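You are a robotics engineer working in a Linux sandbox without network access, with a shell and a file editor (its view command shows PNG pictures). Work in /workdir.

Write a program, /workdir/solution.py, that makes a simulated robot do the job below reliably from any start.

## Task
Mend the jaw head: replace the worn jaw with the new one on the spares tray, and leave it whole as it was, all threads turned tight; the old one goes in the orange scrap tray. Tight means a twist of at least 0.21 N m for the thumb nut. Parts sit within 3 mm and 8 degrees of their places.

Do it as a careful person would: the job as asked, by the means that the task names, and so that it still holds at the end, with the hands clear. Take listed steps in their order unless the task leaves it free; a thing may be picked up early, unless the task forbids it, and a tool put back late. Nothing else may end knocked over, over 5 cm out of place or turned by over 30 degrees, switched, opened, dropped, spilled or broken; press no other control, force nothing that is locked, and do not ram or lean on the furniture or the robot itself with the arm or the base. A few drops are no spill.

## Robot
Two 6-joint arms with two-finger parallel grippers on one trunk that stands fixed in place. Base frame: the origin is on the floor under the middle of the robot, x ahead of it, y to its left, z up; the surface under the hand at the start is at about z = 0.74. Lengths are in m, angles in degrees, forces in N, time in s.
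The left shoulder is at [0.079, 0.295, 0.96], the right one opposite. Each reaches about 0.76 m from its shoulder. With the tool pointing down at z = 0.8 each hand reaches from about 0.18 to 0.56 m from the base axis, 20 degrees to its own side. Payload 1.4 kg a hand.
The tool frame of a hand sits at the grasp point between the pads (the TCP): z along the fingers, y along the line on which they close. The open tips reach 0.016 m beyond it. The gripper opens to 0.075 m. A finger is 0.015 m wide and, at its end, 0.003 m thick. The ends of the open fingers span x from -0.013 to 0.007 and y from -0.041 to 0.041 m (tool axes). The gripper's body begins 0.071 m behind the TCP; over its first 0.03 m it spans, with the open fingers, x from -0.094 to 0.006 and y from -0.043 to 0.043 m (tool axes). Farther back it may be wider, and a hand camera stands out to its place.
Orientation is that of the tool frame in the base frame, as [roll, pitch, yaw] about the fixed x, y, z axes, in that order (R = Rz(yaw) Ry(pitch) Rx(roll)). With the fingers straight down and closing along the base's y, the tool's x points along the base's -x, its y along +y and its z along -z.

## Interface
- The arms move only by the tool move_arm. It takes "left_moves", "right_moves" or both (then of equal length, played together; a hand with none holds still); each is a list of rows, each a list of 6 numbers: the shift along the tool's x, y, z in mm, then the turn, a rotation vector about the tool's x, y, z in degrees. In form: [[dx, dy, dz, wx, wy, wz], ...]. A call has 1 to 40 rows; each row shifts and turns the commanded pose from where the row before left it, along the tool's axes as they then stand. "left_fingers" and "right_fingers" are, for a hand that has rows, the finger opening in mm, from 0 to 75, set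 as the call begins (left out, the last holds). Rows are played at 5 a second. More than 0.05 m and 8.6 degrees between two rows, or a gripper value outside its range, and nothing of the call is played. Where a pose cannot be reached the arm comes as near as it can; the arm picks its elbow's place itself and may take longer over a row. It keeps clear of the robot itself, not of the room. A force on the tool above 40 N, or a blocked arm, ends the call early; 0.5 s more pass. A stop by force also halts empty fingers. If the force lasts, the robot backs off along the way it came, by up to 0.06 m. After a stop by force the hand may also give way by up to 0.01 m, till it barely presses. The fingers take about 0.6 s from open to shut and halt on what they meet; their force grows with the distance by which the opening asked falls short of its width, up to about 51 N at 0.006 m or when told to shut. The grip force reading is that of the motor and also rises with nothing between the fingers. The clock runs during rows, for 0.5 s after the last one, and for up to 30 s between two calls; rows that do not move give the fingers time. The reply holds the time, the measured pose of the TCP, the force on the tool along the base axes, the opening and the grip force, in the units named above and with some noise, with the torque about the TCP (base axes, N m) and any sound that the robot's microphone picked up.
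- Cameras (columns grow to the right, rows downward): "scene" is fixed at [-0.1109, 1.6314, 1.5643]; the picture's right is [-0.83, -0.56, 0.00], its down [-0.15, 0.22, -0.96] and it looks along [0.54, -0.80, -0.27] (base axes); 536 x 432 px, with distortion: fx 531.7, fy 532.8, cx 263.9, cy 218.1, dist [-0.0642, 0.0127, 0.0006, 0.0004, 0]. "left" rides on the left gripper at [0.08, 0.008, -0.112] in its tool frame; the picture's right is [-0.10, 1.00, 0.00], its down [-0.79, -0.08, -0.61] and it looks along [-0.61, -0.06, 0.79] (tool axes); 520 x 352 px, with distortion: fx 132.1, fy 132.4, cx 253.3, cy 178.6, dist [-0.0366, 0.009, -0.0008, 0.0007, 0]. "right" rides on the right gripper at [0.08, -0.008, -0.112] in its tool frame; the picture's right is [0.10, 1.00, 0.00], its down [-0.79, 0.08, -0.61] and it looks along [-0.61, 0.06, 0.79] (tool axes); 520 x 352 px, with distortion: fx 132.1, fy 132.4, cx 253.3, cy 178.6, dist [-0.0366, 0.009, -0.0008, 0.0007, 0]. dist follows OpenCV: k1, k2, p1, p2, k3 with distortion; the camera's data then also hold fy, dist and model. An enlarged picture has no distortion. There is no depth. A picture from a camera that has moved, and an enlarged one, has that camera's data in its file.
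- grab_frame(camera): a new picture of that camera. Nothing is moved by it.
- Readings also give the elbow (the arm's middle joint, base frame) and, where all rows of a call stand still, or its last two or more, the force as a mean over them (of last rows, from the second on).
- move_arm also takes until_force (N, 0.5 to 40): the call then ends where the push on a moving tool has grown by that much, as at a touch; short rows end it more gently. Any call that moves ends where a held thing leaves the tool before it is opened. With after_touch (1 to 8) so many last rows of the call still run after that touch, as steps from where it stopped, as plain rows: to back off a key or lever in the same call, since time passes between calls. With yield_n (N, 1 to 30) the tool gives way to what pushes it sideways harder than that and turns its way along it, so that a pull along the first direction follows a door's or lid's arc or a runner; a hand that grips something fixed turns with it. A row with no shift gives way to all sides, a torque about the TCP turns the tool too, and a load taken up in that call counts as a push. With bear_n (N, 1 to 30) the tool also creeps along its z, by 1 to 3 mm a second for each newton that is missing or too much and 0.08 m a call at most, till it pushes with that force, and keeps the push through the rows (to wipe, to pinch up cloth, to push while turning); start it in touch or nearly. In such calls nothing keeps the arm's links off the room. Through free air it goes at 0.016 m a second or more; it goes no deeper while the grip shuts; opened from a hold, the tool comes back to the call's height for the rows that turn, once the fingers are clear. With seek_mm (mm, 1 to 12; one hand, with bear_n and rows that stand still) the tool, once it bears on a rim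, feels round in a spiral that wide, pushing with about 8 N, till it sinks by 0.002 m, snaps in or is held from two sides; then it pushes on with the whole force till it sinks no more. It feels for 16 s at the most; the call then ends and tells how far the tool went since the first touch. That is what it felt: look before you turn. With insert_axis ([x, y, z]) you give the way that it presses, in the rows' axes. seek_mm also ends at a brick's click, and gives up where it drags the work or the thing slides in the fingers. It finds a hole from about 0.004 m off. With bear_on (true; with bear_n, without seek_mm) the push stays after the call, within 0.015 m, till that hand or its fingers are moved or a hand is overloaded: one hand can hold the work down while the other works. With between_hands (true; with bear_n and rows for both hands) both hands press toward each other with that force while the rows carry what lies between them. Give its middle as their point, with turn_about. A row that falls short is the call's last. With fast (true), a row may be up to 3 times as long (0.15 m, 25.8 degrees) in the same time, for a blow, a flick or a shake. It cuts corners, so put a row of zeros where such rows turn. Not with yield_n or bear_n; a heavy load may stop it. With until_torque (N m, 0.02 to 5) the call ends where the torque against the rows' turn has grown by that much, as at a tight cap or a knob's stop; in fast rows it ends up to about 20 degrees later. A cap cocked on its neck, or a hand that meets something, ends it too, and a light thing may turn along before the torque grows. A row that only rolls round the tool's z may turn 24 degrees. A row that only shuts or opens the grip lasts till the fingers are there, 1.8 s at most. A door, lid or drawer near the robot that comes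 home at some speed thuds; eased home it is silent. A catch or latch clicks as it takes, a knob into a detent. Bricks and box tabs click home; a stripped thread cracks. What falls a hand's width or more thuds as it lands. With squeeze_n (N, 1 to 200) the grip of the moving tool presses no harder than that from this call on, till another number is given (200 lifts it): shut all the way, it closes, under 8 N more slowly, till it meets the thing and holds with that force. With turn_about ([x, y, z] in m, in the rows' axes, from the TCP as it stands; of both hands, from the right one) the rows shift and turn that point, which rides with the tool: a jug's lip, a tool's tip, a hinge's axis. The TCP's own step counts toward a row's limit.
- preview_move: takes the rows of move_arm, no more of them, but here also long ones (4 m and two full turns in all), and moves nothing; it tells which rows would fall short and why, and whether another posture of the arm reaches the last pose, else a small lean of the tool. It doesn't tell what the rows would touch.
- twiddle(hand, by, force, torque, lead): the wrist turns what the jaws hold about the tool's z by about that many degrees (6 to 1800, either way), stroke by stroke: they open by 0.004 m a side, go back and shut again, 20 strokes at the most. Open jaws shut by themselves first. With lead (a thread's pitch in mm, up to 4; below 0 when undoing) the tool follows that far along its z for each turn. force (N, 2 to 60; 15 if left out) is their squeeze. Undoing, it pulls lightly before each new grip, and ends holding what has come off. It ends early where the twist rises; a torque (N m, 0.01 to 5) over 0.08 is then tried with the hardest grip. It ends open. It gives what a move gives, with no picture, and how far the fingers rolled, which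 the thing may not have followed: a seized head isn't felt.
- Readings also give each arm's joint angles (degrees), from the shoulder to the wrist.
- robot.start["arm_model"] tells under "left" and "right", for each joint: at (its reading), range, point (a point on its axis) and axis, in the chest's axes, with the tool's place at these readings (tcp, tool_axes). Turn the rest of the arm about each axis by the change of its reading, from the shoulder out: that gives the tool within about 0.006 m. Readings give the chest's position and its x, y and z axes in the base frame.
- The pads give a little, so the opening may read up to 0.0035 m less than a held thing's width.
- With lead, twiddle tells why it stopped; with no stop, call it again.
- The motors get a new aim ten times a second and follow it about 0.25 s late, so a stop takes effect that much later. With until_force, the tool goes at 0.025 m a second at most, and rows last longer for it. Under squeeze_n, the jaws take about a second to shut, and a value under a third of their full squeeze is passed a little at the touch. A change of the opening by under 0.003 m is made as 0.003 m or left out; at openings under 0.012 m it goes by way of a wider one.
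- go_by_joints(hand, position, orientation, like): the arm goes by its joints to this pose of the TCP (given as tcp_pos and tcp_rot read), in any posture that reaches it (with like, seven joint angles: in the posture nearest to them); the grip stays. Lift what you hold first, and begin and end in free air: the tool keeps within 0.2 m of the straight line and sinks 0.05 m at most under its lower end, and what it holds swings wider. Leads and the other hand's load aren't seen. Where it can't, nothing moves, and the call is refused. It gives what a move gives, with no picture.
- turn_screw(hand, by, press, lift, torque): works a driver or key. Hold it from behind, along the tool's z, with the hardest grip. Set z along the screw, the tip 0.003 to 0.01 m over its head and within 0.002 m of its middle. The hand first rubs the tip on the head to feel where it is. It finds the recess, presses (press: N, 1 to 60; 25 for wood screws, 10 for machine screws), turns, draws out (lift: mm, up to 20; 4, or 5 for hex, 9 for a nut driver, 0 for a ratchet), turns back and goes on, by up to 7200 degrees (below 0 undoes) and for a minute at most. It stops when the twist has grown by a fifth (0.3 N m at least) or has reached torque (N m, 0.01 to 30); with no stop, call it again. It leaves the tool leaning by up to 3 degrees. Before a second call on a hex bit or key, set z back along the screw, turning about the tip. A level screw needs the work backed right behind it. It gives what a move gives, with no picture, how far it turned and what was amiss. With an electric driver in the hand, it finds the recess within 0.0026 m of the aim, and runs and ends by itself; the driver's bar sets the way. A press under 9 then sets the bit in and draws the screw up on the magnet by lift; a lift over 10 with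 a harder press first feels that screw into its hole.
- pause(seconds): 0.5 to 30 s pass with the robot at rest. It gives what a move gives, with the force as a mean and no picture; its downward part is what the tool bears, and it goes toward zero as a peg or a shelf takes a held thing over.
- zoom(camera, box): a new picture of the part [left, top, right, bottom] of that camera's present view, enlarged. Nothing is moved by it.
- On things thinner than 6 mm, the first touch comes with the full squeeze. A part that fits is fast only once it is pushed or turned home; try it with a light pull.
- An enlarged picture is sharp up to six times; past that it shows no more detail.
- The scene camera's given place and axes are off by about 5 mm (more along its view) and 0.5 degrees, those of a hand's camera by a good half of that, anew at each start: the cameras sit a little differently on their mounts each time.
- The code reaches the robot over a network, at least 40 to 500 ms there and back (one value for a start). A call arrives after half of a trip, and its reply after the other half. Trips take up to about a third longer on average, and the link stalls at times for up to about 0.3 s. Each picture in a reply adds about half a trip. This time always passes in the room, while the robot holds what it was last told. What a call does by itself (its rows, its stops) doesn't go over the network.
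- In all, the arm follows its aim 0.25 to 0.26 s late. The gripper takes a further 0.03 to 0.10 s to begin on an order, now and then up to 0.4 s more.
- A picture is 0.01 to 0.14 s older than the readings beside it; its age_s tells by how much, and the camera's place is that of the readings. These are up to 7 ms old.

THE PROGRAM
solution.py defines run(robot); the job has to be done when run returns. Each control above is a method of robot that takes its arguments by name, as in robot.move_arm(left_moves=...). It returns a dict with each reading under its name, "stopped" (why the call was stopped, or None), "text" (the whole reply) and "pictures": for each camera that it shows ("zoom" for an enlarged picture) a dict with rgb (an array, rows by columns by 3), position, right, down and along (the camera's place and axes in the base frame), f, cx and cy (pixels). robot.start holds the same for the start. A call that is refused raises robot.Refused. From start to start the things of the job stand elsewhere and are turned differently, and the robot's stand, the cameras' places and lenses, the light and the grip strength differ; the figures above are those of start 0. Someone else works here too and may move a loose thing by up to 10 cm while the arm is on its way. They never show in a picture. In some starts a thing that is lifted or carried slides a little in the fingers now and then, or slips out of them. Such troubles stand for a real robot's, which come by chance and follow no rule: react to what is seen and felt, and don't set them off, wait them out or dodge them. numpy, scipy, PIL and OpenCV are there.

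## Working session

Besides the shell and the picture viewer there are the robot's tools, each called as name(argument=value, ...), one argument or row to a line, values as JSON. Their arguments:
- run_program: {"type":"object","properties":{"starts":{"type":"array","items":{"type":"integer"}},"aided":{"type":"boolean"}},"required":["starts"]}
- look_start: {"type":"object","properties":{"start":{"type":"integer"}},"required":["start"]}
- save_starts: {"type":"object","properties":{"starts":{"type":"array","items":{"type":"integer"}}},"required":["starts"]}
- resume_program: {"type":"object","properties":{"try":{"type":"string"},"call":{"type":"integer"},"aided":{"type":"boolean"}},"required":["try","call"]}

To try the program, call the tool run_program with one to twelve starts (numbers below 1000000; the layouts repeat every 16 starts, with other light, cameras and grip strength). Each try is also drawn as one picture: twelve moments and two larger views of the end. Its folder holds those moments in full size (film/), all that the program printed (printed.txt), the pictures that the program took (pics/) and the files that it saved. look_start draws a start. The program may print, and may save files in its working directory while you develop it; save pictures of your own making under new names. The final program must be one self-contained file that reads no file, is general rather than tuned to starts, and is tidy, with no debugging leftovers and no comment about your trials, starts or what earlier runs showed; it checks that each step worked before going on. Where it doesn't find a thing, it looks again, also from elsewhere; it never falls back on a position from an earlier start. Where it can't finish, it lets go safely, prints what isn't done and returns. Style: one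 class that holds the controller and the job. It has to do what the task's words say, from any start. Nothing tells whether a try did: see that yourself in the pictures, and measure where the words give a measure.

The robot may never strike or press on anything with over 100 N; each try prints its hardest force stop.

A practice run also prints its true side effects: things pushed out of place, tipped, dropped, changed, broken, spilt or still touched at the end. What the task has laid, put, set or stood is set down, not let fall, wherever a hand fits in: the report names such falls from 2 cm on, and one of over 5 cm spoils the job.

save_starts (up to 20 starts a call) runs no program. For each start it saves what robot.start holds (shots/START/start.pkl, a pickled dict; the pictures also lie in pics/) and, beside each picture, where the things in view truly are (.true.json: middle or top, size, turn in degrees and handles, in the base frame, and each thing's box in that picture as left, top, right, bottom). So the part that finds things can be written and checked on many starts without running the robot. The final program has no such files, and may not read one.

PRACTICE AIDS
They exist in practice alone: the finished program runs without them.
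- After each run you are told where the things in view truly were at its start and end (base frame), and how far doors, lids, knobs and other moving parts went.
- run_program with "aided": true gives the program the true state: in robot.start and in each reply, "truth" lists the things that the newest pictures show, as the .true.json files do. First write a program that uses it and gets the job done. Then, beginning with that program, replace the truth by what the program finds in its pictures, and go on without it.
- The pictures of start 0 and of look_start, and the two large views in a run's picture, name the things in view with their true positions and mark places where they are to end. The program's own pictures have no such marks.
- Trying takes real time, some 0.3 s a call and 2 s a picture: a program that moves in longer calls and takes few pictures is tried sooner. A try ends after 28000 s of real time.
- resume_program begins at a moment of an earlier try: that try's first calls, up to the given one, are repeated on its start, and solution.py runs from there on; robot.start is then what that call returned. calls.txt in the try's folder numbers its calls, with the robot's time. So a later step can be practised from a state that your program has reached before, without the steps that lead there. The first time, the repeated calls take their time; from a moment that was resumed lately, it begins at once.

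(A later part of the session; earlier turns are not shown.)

```bash
cd /workdir && sed -n 860,1182p dev/job.py
```

```text
            yield

    def sits(self, arm, part, give=None):
        """Whether a look shows the part in its seat."""
        if self.look_at_head(arm) is None or not self.measure(arm, part, give):
            return False
        off = difference(part.pose, part.seat)
        self.log('sits', off)
        return np.linalg.norm(off[:2]) < 2.2 and off[2] < 2.4 and np.linalg.norm(off[3:]) < 3.5

    def put_in(self, part):
        """Puts a loose part into its seat on the head."""
        arm, _ = self.fetch(part, *self.homing(part))
        if not any(self.sits(arm, part) for _ in self.presses(arm, part.seat, part.entry + 4)):
            raise RuntimeError(f'the {part.name} does not go into its seat')
        arm.load = 0.0
        self.release(arm)
        if not self.sits(arm, part, (3, 3, 3, 3, 3, 3)):
            raise RuntimeError(f'the {part.name} does not stay in its seat')
        part.seated, part.pose = True, part.seat

    def lies_on_head(self, part):
        if part.lost:
            self.find(part)
        points = points_of(part, part.pose)
        return points[:, 2].min() > 8 and box_distance(points * [1, 1, 0], np.eye(4), HEAD_BOX).min() == 0

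    def take_off(self, part):
        """Lifts a part off the head and lays it on the table."""
        if not self.lies_on_head(part):
            return
        if part.kind == 'nut' and part.seated:
            arm, aside = self.unscrew(part), True
        else:
            arm, pose, aside = self.pick_for(part, *self.homing(part))
        self.set_down(arm, self.spot_aside(arm, part) if aside else pose)

    # ------------------------------------------------------------ the thumb nuts

    def stroke_plan(self, nut):
        """The middle yaw, the tilt and half the swing of the widest strokes that the arm has room for."""
        arm = self.worker
        out = self.azimuth(arm, nut.seat[:3, 3])

        def room(tilt, half):
            return min(self.solve(arm, nut.seat @ pointing([0, 0, z], out + a, tilt))[1] for a in (-half, 0, half) for z in (5, 55))

        return out, *next((s for s in STROKES if room(*s) > 13), max(STROKES, key=lambda s: room(*s)))

    def arc(self, nut, start, end, rise=0.0):
        """Tool poses round the nut on its stud; a full stroke goes between -1 and 1, anticlockwise upward."""
        out, tilt, half = nut.strokes
        point = [*nut.seat[:2, 3], nut.pose[2, 3] + 11.5 + rise]
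        return [pointing(point, out + half * s, tilt) for s in np.linspace(start, end, int(abs(end - start) * half / 7) + 1)]

    def reach_for(self, nut, at):
        arm = self.worker
        self.call_up(arm)
        nut.strokes = self.stroke_plan(nut)
        self.log('strokes', nut.strokes)
        self.travel(arm, *self.arc(nut, at, at, 28), settle=True, fingers=NUT_OPENING)
        self.look_at_head(arm)

    def grip_nut(self, nut, start, end, look, squeeze):
        """Swings the open fingers round the nut and shuts them on it; a look measures how high it stands."""
        arm = self.worker
        self.move(arm, *self.arc(nut, start, end), settle=look)
        for _ in range(4):
            lag = self.lag(arm)
            if not look and (abs(lag[2]) > 2.5 or np.linalg.norm(lag[:2]) > 3):
                self.state(arm, 'LAG')
                self.move(arm, *self.arc(nut, end, end), settle=True)
                look = True
            if look:
                nut.pose = frame([*nut.seat[:2, 3], nut.pose[2, 3]], bearing(self.tool(arm)))
                self.look_at_head(arm)
                if not self.measure(arm, nut, (.3, 1.5, 4, .01, .01, .01)):
                    raise self.lose(nut, 'is not seen on its stud')
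                self.move(arm, *self.arc(nut, end, end))
            if abs(self.lag(arm)[2]) < 3.5 and self.close_on(arm, nut, squeeze):
                return
            self.move(arm, *self.arc(nut, end, end), settle=True)
            look = True
        raise RuntimeError(f'the fingers do not get hold of the {nut.name}')

    def free_nut(self, nut, height):
        """Opens the fingers and leaves the nut on its thread at this height."""
        self.let_go(self.worker)
        nut.pose = frame([*nut.seat[:2, 3], max(height, nut.seat[2, 3])])
        self.set_fingers(self.worker, NUT_OPENING, 2)

    def comes_away(self, nut, at):
        """Pulls at the held nut; if the thread holds it, the pull is eased again."""
        arm = self.worker
        self.move(arm, *self.arc(nut, at, at, 32), speed=8)
        self.state(arm, 'pulled')
        if self.place_of(nut)[2, 3] > nut.pose[2, 3] + 13:
            return True
        self.move(arm, *self.arc(nut, at, at), speed=8)
        return False

    def unscrew(self, nut):
        """Turns the nut off its stud under a light pull, and ends holding it."""
        arm = self.worker
        self.reach_for(nut, -1)
        for stroke in range(60):
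            self.grip_nut(nut, 1 if stroke else -1, -1, stroke % 4 == 0, HARD_GRIP)
            height = nut.pose[2, 3]
            self.move(arm, *self.arc(nut, -1, 1, 15), speed=8)
            self.state(arm, 'turned')
            if self.place_of(nut)[2, 3] > height + 4 or height > nut.seat[2, 3] + 6:
                if self.comes_away(nut, 1):
                    arm.load, nut.seated = nut.weight, False
                    return arm
            else:
                self.move(arm, *self.arc(nut, 1, 1))
            self.free_nut(nut, height + PITCH * nut.strokes[2] / 180)
        raise RuntimeError(f'the {nut.name} does not come off')

    def start_thread(self, nut):
        """Sets the nut on its stud and turns it under a light push until the thread holds it."""
        arm, rest = self.fetch(nut, *self.homing(nut))
        _, _, half = nut.strokes = self.stroke_plan(nut)
        for _ in self.presses(arm, rest, 8.5):
            if self.look_at_head(arm) is None or not self.measure(arm, nut) or nut.pose[2, 3] > rest[2, 3] + 2.5:
                continue
            self.move(arm, *[raised(rest @ frame(yaw=-a), -8) @ inv(arm.grip) for a in np.linspace(0, 2 * half, int(half / 3.5) + 1)])
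            self.state(arm, 'first turn')
            nut.pose = rest
            if not self.comes_away(nut, -1):
                nut.seated = True
                self.free_nut(nut, rest[2, 3])
                return
        raise RuntimeError(f'the {nut.name} does not catch the thread')

    def runs_free(self, nut, look):
        """One full stroke down the thread, unless the nut is all but down; tells whether it ran without resisting."""
        self.grip_nut(nut, -1, 1, look, LIGHT_GRIP)
        height = nut.pose[2, 3]
        free = height > nut.seat[2, 3] + 0.5 and self.move(self.worker, *self.arc(nut, 1, -1), until_torque=0.15)
        self.state(self.worker, 'turned')
        self.free_nut(nut, height - free * PITCH * nut.strokes[2] / 180)
        return free

    def tighten(self, nut):
        """Turns the nut on in small steps with the hardest grip; gives the greatest twist beyond the wrist's own friction."""
        arm, half = self.worker, nut.strokes[2]
        steps = np.arange(0.6, -1, -3 / half)
        self.move(arm, *self.arc(nut, 1, 1))
        idle = []
        for s in steps[:5]:
            self.move(arm, *self.arc(nut, s, s) * 3)
            idle.append(self.torque(arm))
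        self.grip_nut(nut, steps[4], steps[0], True, HARD_GRIP)
        height, twists = nut.pose[2, 3], []
        for s in steps[1:]:
            self.move(arm, *self.arc(nut, s, s) * 3)
            twists.append(self.torque(arm) - np.mean(idle))
            if len(twists) > 1 and np.mean(twists[-2:]) > TWIST_AIMED:
                break
        self.log('tighten', nut.name, 'height', height, 'idle', np.array(idle), 'twists', np.array(twists))
        self.free_nut(nut, height)
        return np.convolve(twists, [0.5, 0.5], 'valid').max()

    def screw_on(self, nut):
        """Turns the nut down and tight; one that sticks or spins high up on the stud is taken off again."""
        if nut.lost:
            self.find(nut)
        if nut.seated:
            self.reach_for(nut, -1)
        else:
            self.start_thread(nut)
        heights, tight = [], False
        while not tight and (len(heights) < 12 or heights[-1] < heights[-12] - 0.8):
            tight = not self.runs_free(nut, len(heights) % 4 == 0) and self.tighten(nut) > TIGHT + 0.06
            heights.append(nut.pose[2, 3])
        if heights[-1] > nut.seat[2, 3] + 2:
            self.unscrew(nut)
            raise RuntimeError(f'the {nut.name} does not run down its thread')
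        self.move(self.worker, raised(self.aim(self.worker), 28), speed=8)
        if not tight:
            raise RuntimeError(f'the {nut.name} does not come tight')

    # ------------------------------------------------------------ the job

    def scrap_places(self):
        """Poses for a jaw on the scrap tray's floor, the middle first."""
        middle = self.scrap.pose[:3, 3]
        out = self.azimuth(min(self.arms, key=lambda arm: self.span(arm, middle)), middle)
        shifts = sorted(lattice(1, 1) * [28, 18, 0], key=np.linalg.norm)
        return [frame(apply(self.scrap.pose, d + [0, 0, TRAY_FLOOR]), out + a + b) for d in shifts for a in (0, 25, -25) for b in (0, 180)]

    def into_scrap_tray(self, arm, pose):
        """Sets the held jaw down in the tray, after a look from above that the tray is still there."""
        self.travel(arm, raised(pose, 75) @ inv(arm.grip))
        pic, camera = self.wide(arm), self.camera(arm)
        orange, seen, grid = plan_view(pic, camera, colours(pic)['reddish'], self.scrap.pose[:2, 3], 90, 4, self.scrap.box[1, 2])
        seen &= box_distance(grid, self.scrap.pose, self.scrap.box * [0.85, 0.8, 2]) == 0
        seen[seen] = ~hidden(apply(inv(camera), grid[seen]), np.zeros(3), self.blockers(arm), -2)
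        self.log('tray share', orange[seen].mean(), seen.sum())
        self.show('tray', pic, inv(camera) @ self.scrap.pose, self.scrap.shape, [])
        if seen.sum() < 100 or orange[seen].mean() < 0.85:
            raise RuntimeError('the scrap tray is not where it was')
        self.set_down(arm, pose)

    def lift_out_worn(self):
        if self.lies_on_head(self.worn):
            arm, pose, last = self.pick_for(self.worn, self.scrap_places(), self.ways(self.worn, self.arms))
            (self.into_scrap_tray if last else self.set_down)(arm, pose)

    def check_jaws(self):
        """Looks whether each jaw sits in its pocket, and puts in again one that does not."""
        arm = self.worker
        self.call_up(arm)
        unchecked = [jaw for jaw in (*self.jaws, self.new) if jaw is not self.worn]
        for stand in self.stands_over_jaws():
            if any(jaw.seated for jaw in unchecked):
                self.travel(arm, stand, settle=True, fingers=75)
                unchecked = [jaw for jaw in unchecked if not (jaw.seated and self.sits(arm, jaw, (3, 3, 3, 3, 3, 3)))]
                for jaw in (*self.jaws, self.new):
                    jaw.pose = jaw.seat if jaw.seated else jaw.pose
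        for jaw in unchecked:
            self.lose(jaw, 'is out of its pocket')
            self.put_in(jaw)

    def scrap_worn(self):
        worn, tray = self.worn, self.scrap
        for _ in range(3):
            self.find_tray(tray)
            if worn.lost:
                self.find(worn)
            if box_distance(apply(worn.pose, worn.middle), tray.pose, tray.box * [0.85, 0.8, 1]) == 0 and not worn.dropped:
                return
            self.into_scrap_tray(*self.fetch(worn, self.scrap_places(), self.ways(worn, self.arms)))
        raise RuntimeError('the worn jaw is not in the scrap tray')

    def regroup(self):
        """Brings the working hand into the clear, empty."""
        arm = self.active
        if arm is None:
            return
        if arm.held is not None and arm.held.seated:
            self.free_nut(arm.held, arm.held.pose[2, 3])
        if arm.held is None and arm.shut:
            self.set_fingers(arm, min(75, self.gap(arm) + 14))
        goal = self.aloft(self.tool(arm))
        if not self.clear_of_body(self.tool(arm)):
            goal = frame(self.head[0, :3] * 50) @ goal
        self.move(arm, goal, speed=8, settle=True)
        if arm.held is not None:
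            self.set_down(arm, self.spot_aside(arm, arm.held))

    def unhand(self):
        """Lowers what a hand still holds until it touches, and lets go of it."""
        for arm in self.arms:
            if arm.held is not None:
                depth = points_of(arm.held, self.place_of(arm.held))[:, 2].min() + 15
                self.move(arm, raised(self.aim(arm), -depth), speed=5, until_force=6)
                self.release(arm)

    def steps(self):
        return [('find the head and the trays', self.survey),
                ('find the new jaw', self.find_new_jaw),
                *[(f'take {nut.name} off', partial(self.take_off, nut)) for nut in self.nuts],
                ('take the funnel bridge off', partial(self.take_off, self.bridge)),
                ('take the cam ring off', partial(self.take_off, self.ring)),
                ('tell which jaw is worn', self.tell_worn_jaw),
                ('take the worn jaw out', self.lift_out_worn),
                ('put the new jaw in', partial(self.put_in, self.new)),
                ('check that all jaws sit in their pockets', self.check_jaws),
                ('put the cam ring back', partial(self.put_in, self.ring)),
                ('put the funnel bridge back', partial(self.put_in, self.bridge)),
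                *[(f'screw {nut.name} on', partial(self.screw_on, nut)) for nut in self.nuts],
                (f'check that {self.nuts[0].name} is still tight', partial(self.screw_on, self.nuts[0])),
                ('put the worn jaw in the scrap tray', self.scrap_worn),
                ('draw the hands clear', lambda: self.park(self.active))]

    def carry_out(self, step, tries=8):
        """Tries a step several times, each time from a clear hand; gives the last trouble if it never worked."""
        trouble = None
        for _ in range(tries):
            try:
                if trouble:
                    self.regroup()
                step()
                return None
            except Exception as error:
                trouble = str(error) or repr(error)
                self.traced(error)
                self.log('TROUBLE', trouble)
        return trouble

    def run(self, first=0):
        steps = self.steps()
        for k, (name, step) in list(enumerate(steps))[first:]:
            self.log('STEP', k, name)
            self.step_number = k
            trouble = self.carry_out(step)
            if trouble:
                self.carry_out(self.regroup, 2)
                self.carry_out(self.unhand, 1)
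                print(f'Stopped: {trouble}. Not done: ' + '; '.join(name for name, _ in steps[k:]) + '.')
                return
            self.checkpoint(str(k + 1))
        print('The jaw head is mended.')

    def log(self, *a):
        pass

    def show(self, *a):
        pass

    def state(self, *a):
        pass

    def noted(self, *a):
        pass

    def traced(self, *a):
        pass

    def checkpoint(self, *a):
        pass
```

```bash
cd /workdir && cat dev/vis.py
```

```text
from functools import lru_cache, partial
from itertools import islice
from types import SimpleNamespace

import cv2
import numpy as np
from scipy.optimize import least_squares
from scipy.spatial import ConvexHull
from scipy.spatial.transform import Rotation

# ---------------------------------------------------------------- rigid motions (4 x 4, mm)

def frame(p=(0, 0, 0), yaw=0.0, R=None):
    c, s = np.cos(np.radians(yaw)), np.sin(np.radians(yaw))
    T = np.array([[c, -s, 0, p[0]], [s, c, 0, p[1]], [0, 0, 1, p[2]], [0, 0, 0, 1]], float)
    if R is not None:
        T[:3, :3] = R
    return T

def turn(rotvec):
    return frame(R=cv2.Rodrigues(np.radians(np.array(rotvec, float)))[0])

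def inv(T):
    return frame(-T[:3, :3].T @ T[:3, 3], R=T[:3, :3].T)

def apply(T, points):
    return np.asarray(points, float) @ T[:3, :3].T + T[:3, 3]

def twist(T):
    """Shift (mm) and rotation vector (degrees) of T."""
    return np.r_[T[:3, 3], Rotation.from_matrix(T[:3, :3]).as_rotvec(degrees=True)]

def untwist(v):
    return frame(v[:3]) @ turn(v[3:])

def raised(T, height):
    return frame([0, 0, height]) @ T

def heading(T):
    return np.degrees(np.arctan2(T[1, 0], T[0, 0]))

def lean(T):
    return np.degrees(np.arccos(np.clip(T[2, 2], -1, 1)))

def tipped(T, point, rotvec):
    """The pose turned about an outer point."""
    return frame(point) @ turn(rotvec) @ frame(-np.asarray(point)) @ T

def levelled(T, middle):
    """The pose turned about its point middle so that its steepest axis is plumb."""
    k = np.abs(T[2, :3]).argmax()
    swing = np.cross(T[:3, k] * np.sign(T[2, k]), [0, 0, 1])
    size = np.linalg.norm(swing) + 1e-12
    return tipped(T, apply(T, middle), swing / size * np.degrees(np.arcsin(size)))

def unit(v):
    return v / np.linalg.norm(v)

def wrap(angle, period=360.0):
    return (angle + period / 2) % period - period / 2

# ---------------------------------------------------------------- shapes

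def rect(x0, x1, y0, y1):
    return np.array([[x0, y0], [x1, y0], [x1, y1], [x0, y1]], float)

def ngon(x, y, r, n=16):
    a = np.arange(n) * 2 * np.pi / n
    return np.c_[x + r * np.cos(a), y + r * np.sin(a)]

def segment(a, b, n=None, step=3.0):
    """Edge samples (point, tangent) along a straight edge."""
    a, b = np.array(a, float), np.array(b, float)
    length = np.linalg.norm(b - a)
    n = n or max(2, int(length / step))
    return np.c_[a + np.outer((np.arange(n) + .5) / n, b - a), np.tile((b - a) / length, (n, 1))]

def loop(poly, z, n=None, step=3.0):
    return np.vstack([segment([*a, z], [*b, z], n, step) for a, b in zip(poly, np.roll(poly, -1, 0))])

def uprights(poly, z0, z1, n=3):
    return np.vstack([segment([*a, z0], [*a, z1], n) for a in poly])

def circle(x, y, r, z, n=24):
    a = (np.arange(n) + .5) * 2 * np.pi / n
    c, s, o = np.cos(a), np.sin(a), np.zeros(n)
    return np.c_[x + r * c, y + r * s, z + o, -s, c, o]

def prism(poly, z0, z1):
    """Half spaces (normal, offset) of an upright convex prism."""
    d = np.roll(poly, -1, 0) - poly
    n = np.c_[d[:, 1], -d[:, 0]] / np.linalg.norm(d, axis=1)[:, None]
    return np.vstack([np.c_[n, np.zeros(len(n)), (n * poly).sum(1)], [0, 0, 1, z1], [0, 0, -1, -z0]])

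def shape(edges=(), rods=(), solids=()):
    """Sharp edges, upright cylinders (x, y, r, z0, z1) and the convex solids that hide things."""
    solids = list(solids) + [prism(ngon(x, y, r), z0, z1) for x, y, r, z0, z1 in rods]
    return dict(edges=np.vstack(edges) if len(edges) else np.zeros((0, 6)), rods=list(rods), solids=solids)

def moved_solids(solids, T):
    return [np.c_[s[:, :3] @ T[:3, :3].T, s[:, 3] + s[:, :3] @ T[:3, :3].T @ T[:3, 3]] for s in solids]

def merge(*placed):
    """One shape out of (shape, upright pose) pairs."""
    edges, rods, solids = [], [], []
    for s, T in placed:
        edges.append(np.c_[apply(T, s['edges'][:, :3]), s['edges'][:, 3:] @ T[:3, :3].T])
        rods += [(*apply(T, [x, y, 0])[:2], r, z0 + T[2, 3], z1 + T[2, 3]) for x, y, r, z0, z1 in s['rods']]
        solids += moved_solids(s['solids'], T)
    return dict(edges=np.vstack(edges), rods=rods, solids=solids)

def outline(s, eye, n=5):
    """The shape's edge samples, with the cylinders' flanks as seen from eye."""
    rows = [s['edges']]
    for x, y, r, z0, z1 in s['rods']:
        d = eye[:2] - [x, y]
        half = np.arccos(min(1.0, r / np.linalg.norm(d)))
        for a in np.arctan2(d[1], d[0]) + np.array([half, -half]):
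            u, v = x + r * np.cos(a), y + r * np.sin(a)
            rows.append(segment([u, v, z0], [u, v, z1], n))
    return np.vstack(rows)

def hidden(points, eye, solids, slack=0.35):
    """Which points have one of the solids between them and the eye."""
    if not solids or not len(points):
        return np.zeros(len(points), bool)
    planes = np.vstack(solids).astype(np.float32)
    first = np.cumsum([0] + [len(s) for s in solids[:-1]])
    room = planes[:, 3] - np.float32(slack) - points.astype(np.float32) @ planes[:, :3].T
    rate = (eye - points).astype(np.float32) @ planes[:, :3].T
    rate[np.abs(rate) < 1e-6] = 1e-6
    t = room / rate
    enter = np.maximum.reduceat(np.where(rate < 0, t, 0), first, axis=1)
    leave = np.minimum.reduceat(np.where(rate > 0, t, 1), first, axis=1)
    return (np.minimum(leave, 1) > np.maximum(enter, 0)).any(1)

def any_within(points, solids):
    return any((points @ s[:, :3].T < s[:, 3]).all(1).any() for s in solids)

# ---------------------------------------------------------------- pictures

def camera_pose(pic):
    R = Rotation.from_matrix(np.c_[pic['right'], pic['down'], pic['along']]).as_matrix()
    return frame(np.array(pic['position']) * 1000, R=R)

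def pixels(pic, P):
    """Pixels of points that are given in the camera's frame."""
    z = np.maximum(P[..., 2], 1e-3)
    x, y = P[..., 0] / z, P[..., 1] / z
    if pic.get('dist') is not None:
        k1, k2, p1, p2, k3 = pic['dist']
        r2 = np.minimum(x * x + y * y, 9.0)
        g = 1 + r2 * (k1 + r2 * (k2 + r2 * k3))
        x, y = x * g + 2 * p1 * x * y + p2 * (r2 + 2 * x * x), y * g + p1 * (r2 + 2 * y * y) + 2 * p2 * x * y
    return np.stack([pic['cx'] + pic['f'] * x, pic['cy'] + pic.get('fy', pic['f']) * y], -1)

def inside(pic, uv, margin=3):
    h, w = pic['rgb'].shape[:2]
    return (uv[..., 0] > margin) & (uv[..., 0] < w - 1 - margin) & (uv[..., 1] > margin) & (uv[..., 1] < h - 1 - margin)

def tones(pic):
    """Brightness and two colour differences, on a scale on which dark edges count too."""
    if 'tones' not in pic:
        r, g, b = cv2.split(np.log(cv2.GaussianBlur(pic['rgb'].astype(np.float32), (0, 0), 0.7) + 25))
        pic['tones'] = cv2.merge([(r + 2 * g + b) / 4, r - g, 0.7 * (g - b)])
        pic['grain'] = 0.008 + 1.2 * np.percentile(np.linalg.norm(np.diff(pic['tones'], axis=1), axis=2), 50)
    return pic['tones']

def sample(image, uv):
    uv = uv.astype(np.float32)
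    return cv2.remap(image, uv[..., 0], uv[..., 1], cv2.INTER_LINEAR, borderMode=cv2.BORDER_REPLICATE)

def project_edges(pic, T, edges):
    """Pixels, unit normals and camera-frame points of edge samples; T leads into the camera's frame."""
    P = apply(T, edges[:, :3])
    uv = pixels(pic, P)
    t = pixels(pic, P + 0.1 * edges[:, 3:] @ T[:3, :3].T) - uv
    t /= np.linalg.norm(t, axis=1)[:, None] + 1e-12
    return uv, np.c_[t[:, 1], -t[:, 0]], P

def edge_pull(pic, uv, normal, sigma):
    """For each sample: the way along its normal to the edge nearby (pixels), and how clear that edge is (0..1)."""
    step = 0.5 if sigma < 2 else 1.0
    reach = int(np.ceil((2.5 * sigma + 1.5) / step))
    s = np.arange(-reach, reach + 1) * step
    along = np.c_[-normal[:, 1], normal[:, 0]]
    line = uv[:, None] + normal[:, None] * s[None, :, None]
    profile = sum(sample(tones(pic), line + k * along[:, None]) for k in (-3, -1.5, 0, 1.5, 3)) / 5
    slope = np.linalg.norm(profile[:, 2:] - profile[:, :-2], axis=2) / (2 * step)
    a, b, c = slope[:, :-2], slope[:, 1:-1], slope[:, 2:]
    place = s[2:-2] + step * np.clip((a - c) / np.minimum(2 * (a - 2 * b + c), -1e-9), -.5, .5)
    weight = ((b >= a) & (b > c)) * b ** 4 / (b ** 4 + pic['grain'] ** 4) * np.sqrt(b / 0.06) * np.exp(-0.5 * (place / sigma) ** 2)
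    total = weight.sum(1)
    return (weight * place).sum(1) / (total + 1e-9), total / (total + 0.25)

def seen_edges(pic, T, s, blockers=()):
    """The shape's edge samples that are in plain view; blockers are solids in the camera's frame."""
    eye = inv(T)[:3, 3]
    edges = outline(s, eye)
    P = apply(T, edges[:, :3])
    sight = edges[:, :3] - eye
    endwise = np.abs((sight * edges[:, 3:]).sum(1)) > 0.97 * np.linalg.norm(sight, axis=1)
    edges = edges[(P[:, 2] > 15) & inside(pic, pixels(pic, P), 5) & ~endwise]
    edges = edges[~hidden(edges[:, :3], eye, s['solids'])]
    return edges[~hidden(apply(T, edges[:, :3]), np.zeros(3), list(blockers))]

def refine(shots, T, blockers=(), reach=6.0, give=(10, 10, 10, 5, 5, 5), anchor=None):
    """Fits the pose T (shape to camera) to the edges in (picture, shape) pairs.

    reach: how far to look for an edge at first (pixels).
    give: how far (mm, degrees, in the shape's axes) the pose may be expected to lie from the anchor.
    Returns the pose, the share of the samples that lie on an edge, and their number."""
    anchor = T if anchor is None else anchor
    prior = np.diag(1 / np.array(give, float) ** 2)
    nudges = [untwist(0.01 * d) for d in np.eye(6)]
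    sigmas = [*np.geomspace(reach, 1, int(np.ceil(3 * np.log(reach))) + 1), 1.0]
    for k, sigma in enumerate(sigmas):
        if k % 3 == 0 or k == len(sigmas) - 1:
            visible = [(pic, seen_edges(pic, T, s, blockers)) for pic, s in shots]
            visible = [(pic, edges) for pic, edges in visible if len(edges)]
            if not visible:
                return T, 0.0, 0
        for _ in range(2):
            rows, pulls = [], []
            for pic, edges in visible:
                uv, normal, _ = project_edges(pic, T, edges)
                pulls.append(edge_pull(pic, uv, normal, sigma))
                rows.append(np.stack([((pixels(pic, apply(T @ d, edges[:, :3])) - uv) * normal).sum(1) * 100 for d in nudges], 1))
            J, (pull, clear) = np.vstack(rows), np.hstack(pulls)
            w = clear / (1 + (pull / sigma) ** 2) / (2 * sigma) ** 2
            off = twist(inv(anchor) @ T)
            T = T @ untwist(np.linalg.solve(J.T @ (J * w[:, None]) + prior, J.T @ (w * pull) - prior @ off))
    return T, float(np.mean((clear > 0.3) & (np.abs(pull) < 1.2))), len(pull)

def merit(fit):
    """How much speaks for a fit (pose, share, count)."""
    return (fit[1] - 0.5) * fit[2]

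def edge_maps(pic, spread):
    """For eight directions of the normal: how near each pixel lies to a clear edge of that direction (0..1)."""
    t = cv2.GaussianBlur(tones(pic), (0, 0), 0.8)
    gx, gy = cv2.Sobel(t, -1, 1, 0) / 8, cv2.Sobel(t, -1, 0, 1) / 8
    c, s, power = (gx * gx - gy * gy).sum(2), (2 * gx * gy).sum(2), (gx * gx + gy * gy).sum(2)
    norm = np.hypot(c, s) + 1e-12
    strength = power / (power + (1.5 * pic['grain']) ** 2)
    disc = cv2.getStructuringElement(cv2.MORPH_ELLIPSE, (2 * spread + 1,) * 2)
    maps = []
    for a in np.arange(8) * np.pi / 4:
        match = np.maximum(0, (c * np.cos(a) + s * np.sin(a)) / norm) ** 3 * strength
        maps.append(cv2.GaussianBlur(cv2.dilate(match.astype(np.float32), disc), (0, 0), 0.7 * spread))
    maps = np.array(maps)
    return maps - 0.5 * maps.mean(0)

def shrunk(pic, scale):
    rgb = cv2.resize(pic['rgb'], None, fx=scale, fy=scale, interpolation=cv2.INTER_AREA)
    return dict(rgb=rgb, f=pic['f'] * scale, cx=(pic['cx'] + .5) * scale - .5, cy=(pic['cy'] + .5) * scale - .5)

def search(pic, view, s, guesses, shifts, step, blockers, keep, colour):
    """Shifts each guessed pose (world) about; gives the poses whose edges match best.

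    view leads from the world into the camera's frame. With a colour, only edges at that colour count."""
    depth = max(40.0, (view @ guesses[0])[2, 3])
    spread = int(np.clip(round(0.4 * step * pic['f'] / depth), 1, 6))
    maps = edge_maps(pic, spread)
    if colour:
        maps *= cv2.dilate(colours(pic)[colour].astype(np.uint8), np.ones((2 * spread + 5,) * 2))
    h, w = maps.shape[1:]
    found = []
    for guess in guesses:
        edges = seen_edges(pic, view @ guess, s, blockers)
        if len(edges) < 20:
            continue
        _, normal, P = project_edges(pic, view @ guess, edges[::max(1, len(edges) // 200)])
        way = np.round(np.arctan2(normal[:, 1], normal[:, 0]) * 8 / np.pi).astype(int) % 8
        uv = pixels(pic, P + (shifts @ view[:3, :3].T)[:, None])
        u, v = np.clip(uv[..., 0] + .5, 0, w - 1).astype(int), np.clip(uv[..., 1] + .5, 0, h - 1).astype(int)
        score = (maps[way, v, u] * inside(pic, uv)).mean(1)
        found += [(score[i], frame(shifts[i]) @ guess) for i in np.argsort(-score)[:12]]
    best = []
    for _, T in sorted(found, key=lambda f: -f[0])[:600 + 20 * keep]:
        gaps = [twist(inv(B) @ T) for B in best]
        if all(np.linalg.norm(g[:3]) > 2.1 * step or np.linalg.norm(g[3:]) > 25 for g in gaps):
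            best.append(T)
            if len(best) == keep:
                break
    return best

def colours(pic):
    """Masks of the colours that matter here, judged against the grey of the table."""
    if 'colours' not in pic:
        r, g, b = cv2.split(np.log(cv2.GaussianBlur(pic['rgb'].astype(np.float32), (0, 0), 0.8) + 6))
        warm, yellow = r - g, g - b
        grey = (np.abs(warm) < 0.2) & (np.abs(yellow) < 0.25)
        if grey.mean() > 0.1:
            warm, yellow = warm - np.median(warm[grey]), yellow - np.median(yellow[grey])
        pic['colours'] = dict(reddish=warm > 0.35,
                              red=(warm > 0.35) & (yellow < 0.55 * warm),
                              orange=(warm > 0.55) & (yellow > 0.55 * warm) & (yellow < 1.8 * warm),
                              brass=(yellow > 0.4) & (warm > 0.05) & (warm < 0.62 * yellow),
                              green=(warm < -0.3) & (yellow > 0.1))
    return pic['colours']

def plain(pic):
    """Mask of the pixels that are smooth and nearly grey, as the bare table is."""
    t = cv2.GaussianBlur(tones(pic), (0, 0), 1.0)
    slope = np.hypot(cv2.Sobel(t, -1, 1, 0), cv2.Sobel(t, -1, 0, 1)).max(2) / 8
    return (slope < 0.022) & ~np.any(list(colours(pic).values()), axis=0)

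def plan_view(pic, camera, image, middle, half, cell, z):
    """The image as seen from above on the plane at height z, and which cells the picture covers."""
    ticks = np.arange(-half, half + cell / 2, cell)
    grid = np.stack(np.broadcast_arrays(middle[0] + ticks[:, None], middle[1] + ticks[None, :], float(z)), -1)
    P = apply(inv(camera), grid)
    uv = pixels(pic, P)
    seen = inside(pic, uv, 1) & (P[..., 2] > 0.3 * np.linalg.norm(P, axis=-1))
    return sample(image.astype(np.float32), uv), seen, grid

def patches(pic, camera, colour, middle, half, heights, cell, join):
    """The patches of a colour that show at all these heights: pose (x along the longer side), sides and area (mm2)."""
    views = [plan_view(pic, camera, colours(pic)[colour], middle, half, cell, z) for z in heights]
    mask = np.all([(image > 0.5) & seen for image, seen, _ in views], axis=0)
    count, labels = cv2.connectedComponents(cv2.dilate(mask.astype(np.uint8), np.ones((int(join / cell) | 1,) * 2)))
    for k in range(1, count):
        cells = views[0][2][(labels == k) & mask][:, :2].astype(np.float32)
        (x, y), sides, angle = cv2.minAreaRect(cells)
        yield frame([x, y, 0], angle + 90 * (sides[1] > sides[0])), np.sort(sides)[::-1] + cell / 2, len(cells) * cell ** 2

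# ---------------------------------------------------------------- kinematics

def forward(arm, q):
    """Tool pose in the base frame for six joint angles, and its Jacobian (per degree)."""
    T, axes, points = np.eye(4), [], []
    for axis, point, angle in zip(arm.axes, arm.points, q - arm.rest):
        axes.append(T[:3, :3] @ axis)
        points.append(apply(T, point))
        step = turn(axis * angle)
        step[:3, 3] = point - step[:3, :3] @ point
        T = T @ step
    T = T @ arm.tcp
    axes = np.array(axes)
    return T, np.vstack([np.radians(np.cross(axes, T[:3, 3] - np.array(points))).T, axes.T])

def difference(A, B):
    """Shift and turn (about the pose's own point, in the outer axes) that lead from pose B to pose A."""
    return np.r_[A[:3, 3] - B[:3, 3], twist(frame(R=A[:3, :3] @ B[:3, :3].T))[3:]]

def nudged(T, d):
    return frame(T[:3, 3] + d[:3], R=turn(d[3:])[:3, :3] @ T[:3, :3])

def inverse(arm, T, q, low=-np.inf, high=np.inf):
    """Joint angles near q and within the bounds for a tool pose, and by how much (mm) they miss it."""
    q, scale = np.clip(np.array(q, float), low, high), np.array([1, 1, 1, 3, 3, 3])
    for _ in range(25):
        now, J = forward(arm, q)
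        error, J = difference(T, now) * scale, J * scale[:, None]
        if np.linalg.norm(error) < 0.02:
            return q, 0.0
        for _ in range(2):
            step = np.linalg.solve(J.T @ J + 0.01 * np.eye(6), J.T @ error)
            J = J * ~((q <= low) & (step < 0) | (q >= high) & (step > 0))
        if np.abs(step).max() < 1e-3:
            break
        q = np.clip(q + step * min(1, 25 / np.abs(step).max()), low, high)
    return q, np.linalg.norm(error)

def pointing(point, yaw, tilt, pad=(1, 0, 10)):
    """Tool pose with the pads at the point, the camera behind as seen along yaw, and the fingers raised forward by tilt."""
    return frame(point, yaw) @ turn([0, -tilt, 0]) @ frame(R=np.diag([-1., 1, -1])) @ frame(-np.array(pad, float))

def bearing(T):
    """The yaw of a tool pose, as pointing takes it."""
    return np.degrees(np.arctan2(-T[0, 1], T[1, 1]))

def tilt_of(T):
    """The tilt of a tool pose, as pointing takes it."""
    z = frame(yaw=-bearing(T))[:3, :3] @ T[:3, 2]
    return np.degrees(np.arctan2(z[0], -z[2]))

def prism_corners(poly, z0, z1):
    return np.array([[x, y, z] for x, y in poly for z in (z0, z1)], float)


def box_of(s):
    return np.array([[*s['edges'][:, :2].min(0), 0], s['edges'][:, :3].max(0)])

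def box_distance(points, pose, box):
    local = apply(inv(pose), points)
    return np.linalg.norm(local - np.clip(local, *box), axis=-1)

def lattice(radius, step):
    """Level shifts on a square grid within the radius."""
    ticks = np.arange(-(radius // step), radius // step + 1) * step
    return np.array([(x, y, 0) for x in ticks for y in ticks if np.hypot(x, y) <= radius + 1e-6], float)
```

```bash
cd /workdir && cat dev/parts.py dev/dbg.py dev/build.py dev/full.py dev/again.py dev/tr.sh dev/seg.sh
```

```text
from vis import *

# ---------------------------------------------------------------- the parts (mm, each standing on z = 0)

STUDS = (-70.0, 70.0)
POCKETS = (45.0, 135.0, -135.0, -45.0)
PITCH = 1.25
LOWEST_TILT, HIGHEST_TILT = -39, 45


def hull(points):
    faces = np.unique(ConvexHull(points).equations.round(5), axis=0)
    return np.c_[faces[:, :3], -faces[:, 3]]


def octagon(x, y, corner):
    half = np.array([[corner - x, -y], [x - corner, -y], [x, corner - y], [x, y - corner]], float)
    return np.vstack([half, -half])


def jaw_seat(angle):
    return frame([0, 0, 20], angle) @ frame([30, 0, 0])


def base_shape():
    plate = rect(-58, 78, -92, 92)
    edges = [loop(plate, 16.1, step=5), loop(plate, 4.3, step=5), circle(66.5, 0, 5.3, 64.4, 8)]
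    rods = [(66.5, 0, 5.5, 20, 64)]
    for y in STUDS:
        side = np.sign(y)
        edges += [circle(0, y, 9, 20, 16), circle(0, y, 9, 65, 20), circle(0, y, 3.1, 85.3, 10), circle(0, side * 104, 4.7, 7.8, 10),
                  loop(rect(-12, 12, *sorted([side * 92, side * 114])), 4, 4)]
        rods += [(0, y, 9, 20, 65), (0, y, 3.9, 65, 83.5)]
    walls = [prism(rect(*r), 0, 6.5) for r in ((-10, 18, 10.6, 14.6), (-10, 18, -14.6, -10.6), (17.6, 21.6, -15, 15))]
    return shape(edges, rods, [prism(plate, 0, 17)] + [s for a in POCKETS for s in moved_solids(walls, jaw_seat(a))])


def nut_shape():
    edges = [circle(0, 0, 15, 4.5, 32), circle(0, 0, 15, 13.7, 32), circle(0, 0, 4.1, 14, 12), circle(0, 0, 9, 0, 28), circle(0, 0, 4.6, 0, 12)]
    return shape(edges, [(0, 0, 15, 4.3, 14), (0, 0, 9, 0, 4.3)])


def bridge_shape():
    plate = rect(-21.2, 21.2, -86, 86)
    edges = [loop(plate, 0.6, step=4), loop(plate, 7.9, step=4), circle(0, 0, 19.8, 29.8, 36), circle(0, 0, 20, 8, 36)]
    return shape(edges + [circle(0, y, 4.2, 8, 12) for y in STUDS], [(0, 0, 20, 8, 30)], [prism(plate, 0, 8)])


def ring_shape():
    tab, slot = rect(-88, -53, -7, 7), np.c_[octagon(9.1, 4.35, 2.7), np.zeros(8)]
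    edges = [circle(0, 0, 53.7, 0, 80), circle(0, 0, 53.7, 8, 80), circle(0, 0, 16.3, 8, 24), circle(-79, 0, 6, 32, 14)]
    edges += [loop(apply(frame(yaw=a) @ frame([-24.1, 24.1, 0], 4.8), slot)[:, :2], 8) for a in (0, 90, 180, 270)]
    for z in (0, 8):
        edges += [segment([*a, z], [*b, z]) for a, b in zip(tab[[2, 3, 0]], tab[[3, 0, 1]])]
    return shape(edges, [(0, 0, 53.7, 0, 8), (-79, 0, 7, 8, 30)], [prism(tab, 0, 8)])


def jaw_shape():
    body = np.array([[-17, -5.4], [-11.1, -10], [17, -10], [17, 10], [-11.1, 10], [-17, 5.4]], float)
    edges = [loop(body, 0), loop(body, 36), uprights(body, 0, 36, 10), circle(4, 0, 4, 36, 12), circle(4, 0, 4, 41.7, 12)]
    return shape(edges, [(4, 0, 4, 36, 41.7)], [prism(body, 0, 36)])


def finger_shape(gap):
    """The outlines of both fingers in the tool's frame, as the hand's camera sees them."""
    far = [(-10.7, 0, 8), (-17.9, 0.07, 0), (-31.4, 1.0, -15), (-49.2, 2.16, -35)]
    outer = [(6.57, 2.59, 15), (6.55, 3.96, 8), (6.47, 5.39, 0), (6.75, 7.54, -12.84), (6.74, 16.84, -35), (6.98, 24.9, -55)]
    tip = [(5.6, 0.5, 16), (5.6, 2, 16)]
    lines = [(np.array(line) + [0, gap / 2, 0]) * [1, side, 1] for line in (far, outer, tip) for side in (1, -1)]
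    return shape([segment(a, b, 6) for line in lines for a, b in zip(line, line[1:])])


@lru_cache(maxsize=None)
def gripper_solids(gap):
    """What the gripper hides, a little enlarged, in the tool's frame."""
    tip = [(8, -1, 17), (8, 4, 17), (-3, -1, 17), (-3, 4, 17), (8, -1, -14), (8, 9, -14), (-31, -1, -14), (-31, 5, -14)]
    root = [(8, -1, -12), (8, 9, -12), (-29, -1, -12), (-29, 5, -12), (8, 0, -71), (8, 33, -71), (-75, 1, -71), (-75, 25, -71)]
    fingers = [hull((np.array(p) + [0, gap / 2, 0]) * [1, side, 1]) for p in (tip, root) for side in (1, -1)]
    return fingers + [prism(rect(-94, 9, -65, 65), -220, -62)]


BASE = base_shape()
CAMERA_HOUSING = prism(rect(9, 108, -35, 35), -150, -92)
HAND_BALLS = (((-44, 0, -87), 47), ((-15, 0, -35), 36), ((80, 0, -112), 10), ((0, 0, 0), 25))
BODY_FRONT, BODY_TOP = 188, 867
HEAD_BOX = np.array([[-88.0, -114, 0], [78, 114, 95]])
TRAY_FLOOR = 4.0

# period: the turn after which it looks the same; falls: the turns after which it can lie flat when it has fallen over;
# steepest: how far it may lean against something;
# pad: where the fingers take it; yaws: from which sides they put it in; holds: other grips (pad, roll, yaws) that lift it;
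# widths: along its axes; weight (N) and its middle; entry: how far it slides down to its seat.
KINDS = dict(
    nut=dict(shape=nut_shape(), colour='brass', period=20, step=20, falls=((180, 0, 0), (0, 90, 0)), steepest=180,
             pad=(0, 0, 9), yaws=(0,), holds=(),
             widths=(30, 30, 14), weight=0.7, middle=(0, 0, 8), entry=12.3),
    bridge=dict(shape=bridge_shape(), colour=None, period=180, step=6, falls=((0, 90, 0),), steepest=100,
                pad=(0, 0, 19), yaws=(0, 180), holds=(((0, 0, 21), 0, (30, -30, 150, -150, 60, -60, 120, -120)),),
                widths=(40, 40, 30), weight=2.4, middle=(0, 0, 9), entry=20.3),
    ring=dict(shape=ring_shape(), colour=None, period=360, step=6, falls=(), steepest=80,
              pad=(-79, 0, 21), yaws=(-80, 80), holds=(((-79, 0, 21), 0, (-55, 55, -110, 110, -25, 25, -145, 145, 0, 180)),),
              widths=(14, 14, 32), weight=1.9, middle=(-12, 0, 5), entry=7.0),
    jaw=dict(shape=jaw_shape(), colour='brass', period=360, step=15, falls=((90, 0, 0), (-90, 0, 0), (0, 90, 0), (0, -90, 0)), steepest=180,
             pad=(1, 0, 23), yaws=(180, 0),
             holds=(((1, 0, 23), 0, (90, -90)), ((1, 0, 9), 0, (0, 180, 90, -90)), ((1, 0, 31), 0, (0, 180, 90, -90)),
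                    ((-8, 0, 18), 0, (0, 180)), ((12, 0, 18), 0, (0, 180)), ((4, 0, 21.5), 90, (0, 180))),
             widths=(34, 20, 43), weight=1.9, middle=(0, 0, 18), entry=8.0))


def points_of(thing, pose):
    return apply(pose, thing.shape['edges'][:, :3])


def resting(part, T):
    """The part turned as T is, with its middle over the origin and its lowest point on the table."""
    R = frame(R=T[:3, :3])
    return frame([*-apply(R, part.middle)[:2], -points_of(part, R)[:, 2].min()]) @ R


def lies(part):
    """For each face that the part can rest on, its poses over the origin."""
    poses = [resting(part, turn(fall)) for fall in ((0, 0, 0), *part.falls)]
    return [[frame(yaw=a) @ T for a in range(0, part.period if abs(T[2, 2]) > 0.5 else 360, part.step)] for T in poses]


def attitudes(part):
    """Poses, with the part's middle at the origin, that cover all the ways in which it may lean."""
    return [turn(v) @ frame(yaw=a) @ frame(-np.array(part.middle)) for v in lattice(part.steepest, 20) for a in range(0, part.period, 20)]


def lookalikes(part, pose):
    """The pose turned end for end and by quarters, which changes the part's outline little."""
    return [pose @ tipped(np.eye(4), part.middle, [0, a, 0]) @ tipped(np.eye(4), part.middle, [0, 0, b]) for a in (0, 90, 180, 270) for b in (0, 180)]


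def alike(part, A, B):
    swing = inv(A) @ B
    near = np.linalg.norm(apply(A, part.middle) - apply(B, part.middle)) < 6
    return near and lean(swing) < 12 and abs(wrap(heading(swing), part.period)) < 12


def width_in(part, grasp):
    return part.widths[np.abs(grasp[:3, 1]).argmax()]


def laid(part, grasp):
    """How the part comes down on the table in this grasp: as nearly upright as the hand can tilt."""
    roll = turn([-90 * (abs(grasp[2, 1]) > 0.7), 0, 0])
    tilt = tilt_of(roll @ grasp)
    left_over = min((0, 90, -90, 180, -180), key=lambda a: not LOWEST_TILT - 9 < tilt - a < HIGHEST_TILT + 9)
    swing = tilt - np.clip(tilt - left_over, LOWEST_TILT, HIGHEST_TILT)
    return resting(part, turn(frame(yaw=bearing(roll @ grasp))[:3, 1] * swing) @ roll)
import base64, pickle, sys, time, traceback, zlib
from PIL import Image
np.set_printoptions(precision=2, suppress=True, linewidth=200)
class Counted:
    def __init__(s, robot, n=0): s._r = robot; s.n = n; s.truth = {}
    def __getattr__(s, k):
        a = getattr(s._r, k)
        if callable(a) and k != 'Refused':
            def f(**kw):
                s.n += 1; r = a(**kw)
                if r.get('truth'): s.truth = r['truth']
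                return r
            return f
        return a
class Dbg(JawHeadJob):
    n = 0; keep = True
    def __init__(self, robot, blob=None):
        if blob is None:
            super().__init__(Counted(robot))
        else:
            n, d = pickle.loads(zlib.decompress(base64.b64decode(blob)))
            self.__dict__.update(d); self.robot = Counted(robot, n)
            for p in self.parts:
                p.__dict__.update(KINDS[p.kind]); p.box = box_of(p.shape); p.__dict__.setdefault('dropped', False)
                if p is self.worn: p.colour = None
            for a in self.arms: a.__dict__.setdefault('shut', False); a.limits = np.array([[-147, -87, 22, -87, 3, -117], [172, 117, 140, 87, 177, 117.]]).T
            for t in (self.spares, self.scrap): t.shape = self.make_tray('', '', *(2 * t.box[1, :2]), t.box[1, 2]).shape
        self.t0 = time.time()
    def checkpoint(self, tag):
        saved = [(a.lens, a.finger_shots) for a in self.arms]
        for a in self.arms:
            a.lens = {k: (np.zeros_like(v) if k == 'rgb' else v) for k, v in a.lens.items() if k not in ('tones', 'colours', 'truth')}; a.finger_shots = []
        d = {k: v for k, v in self.__dict__.items() if k != 'robot'}
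        for p in self.parts: p.shape = None
        d['reading'] = {k: v for k, v in self.reading.items() if k not in ('pictures', 'truth')}
        open('ck_%s.txt' % tag.replace(' ', '_'), 'w').write('%d %s' % (self.robot.n, base64.b64encode(zlib.compress(pickle.dumps((self.robot.n, d)))).decode()))
        for a, s in zip(self.arms, saved): a.lens, a.finger_shots = s
        for p in self.parts: p.shape = KINDS[p.kind]['shape']
        self.log('CHECKPOINT', tag, 'call', self.robot.n, 'real', int(time.time() - self.t0))
    def log(self, *a):
        with open('log.txt', 'a') as f:
            print('%6.1f' % self.reading['clock'], *[round(float(x), 2) if isinstance(x, (float, np.floating)) else x for x in a], file=f)
    def show(self, tag, pic, T, s, blockers=()):
        img = pic['rgb'].copy(); E = seen_edges(pic, T, s, blockers)
        if len(E):
            uv, nn, P = project_edges(pic, T, E); pull, c = edge_pull(pic, uv, nn, 1.0)
            for (u, v), ok in zip(uv, (c > .3) & (abs(pull) < 1.2)): img[int(v + .5), int(u + .5)] = (0, 255, 0) if ok else (255, 0, 255)
        Dbg.n += 1; name = 'd%03d_%s' % (Dbg.n, tag.replace(' ', '_'))
        Image.fromarray(img).save(name + '.jpg', quality=88)
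        if Dbg.keep:
            pickle.dump(dict(pic={k: (v if k != 'rgb' else cv2.imencode('.png', v)[1]) for k, v in pic.items() if k not in ('tones', 'colours')}, T=T, blockers=[b.astype(np.float32) for b in blockers],
                             cams={a.side: self.camera(a) for a in self.arms}, mounts={a.side: a.mount for a in self.arms}, truth=self.robot.truth), open(name + '.pkl', 'wb'))
        self.log('   pic', name)
    def state(self, arm, tag=''):
        r = self.reading; h = arm.side
        self.log(tag, 'tool', self.tool(arm)[:3, 3], 'lag', difference(self.tool(arm), self.aim(arm)), 'F', r[h + '_ft_force'], 'T', r[h + '_ft_torque'], 'gap', self.gap(arm), r[h + '_finger_force'], *self.extra())
    def extra(self):
        return [l for l in self.reading['text'].split('\n') if not l.startswith(('clock', 'left_', 'right_', 'chest', 'head pan', 'left joints allow', 'right joints allow', 'stops so far'))]
    def traced(self, error):
        self.troubles = getattr(self, 'troubles', 0) + 1
        if self.troubles < 9: self.checkpoint('%dt%d' % (self.step_number, self.troubles))
        if not isinstance(error, RuntimeError): self.log('TROUBLE crash', traceback.format_exc()[-700:])
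    def noted(self, arm):
        if self.extra(): self.state(arm, 'NOTE')
def guarded(f):
    def run(robot):
        try: f(robot)
        except Exception: print(traceback.format_exc()[-900:])
    return run
import sys,re
def body(f): return re.sub(r'^from (vis|parts|job) import \*\n','',open('/workdir/dev/'+f).read(),flags=re.M)
blob='None'; first=0
if len(sys.argv)>2:
    n,b=open(sys.argv[2]).read().split(); blob=repr(b); print('resume at call',n)
    m=re.search(r'ck_(\d+)',sys.argv[2]); first=int(m.group(1)) if m else 0
src=body('vis.py')+body('parts.py')+body('job.py')+'\n'+body('dbg.py')+'\nBLOB = '+blob+'\nFIRST = %d\n'%first+open(sys.argv[1]).read()
open('/workdir/solution.py','w').write(src); compile(src,'solution.py','exec')
@guarded
def run(robot):
    Dbg(robot, BLOB).run(FIRST)
@guarded
def run(robot):
    job = Dbg(robot, BLOB); job.troubles = 0; job.step_number = FIRST
    job.carry_out(job.regroup, 2); job.run(FIRST)
#!/bin/bash
for r in "$@"; do echo "== $r"; grep -E "TROUBLE|NOTE|BAD" $r/log.txt | grep -v "torque grew" | sed -E 's/lag \[[^]]*\] F \[[^]]*\] T \[[^]]*\]//; s/; the commanded pose is now the measured one//; s/ +/ /g' | cut -c1-${W:-170}; done
#!/bin/bash
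# seg.sh run t0 t1
awk -v a=$2 -v b=$3 '$1>=a && $1<=b' $1/log.txt | sed -E 's/ +/ /g; s/\[ /[/g' | awk '/ pic d/{printf " <%s>",substr($3,1,4); next} {printf "\n%s",substr($0,1,'${W:-175}')}'; echo
```

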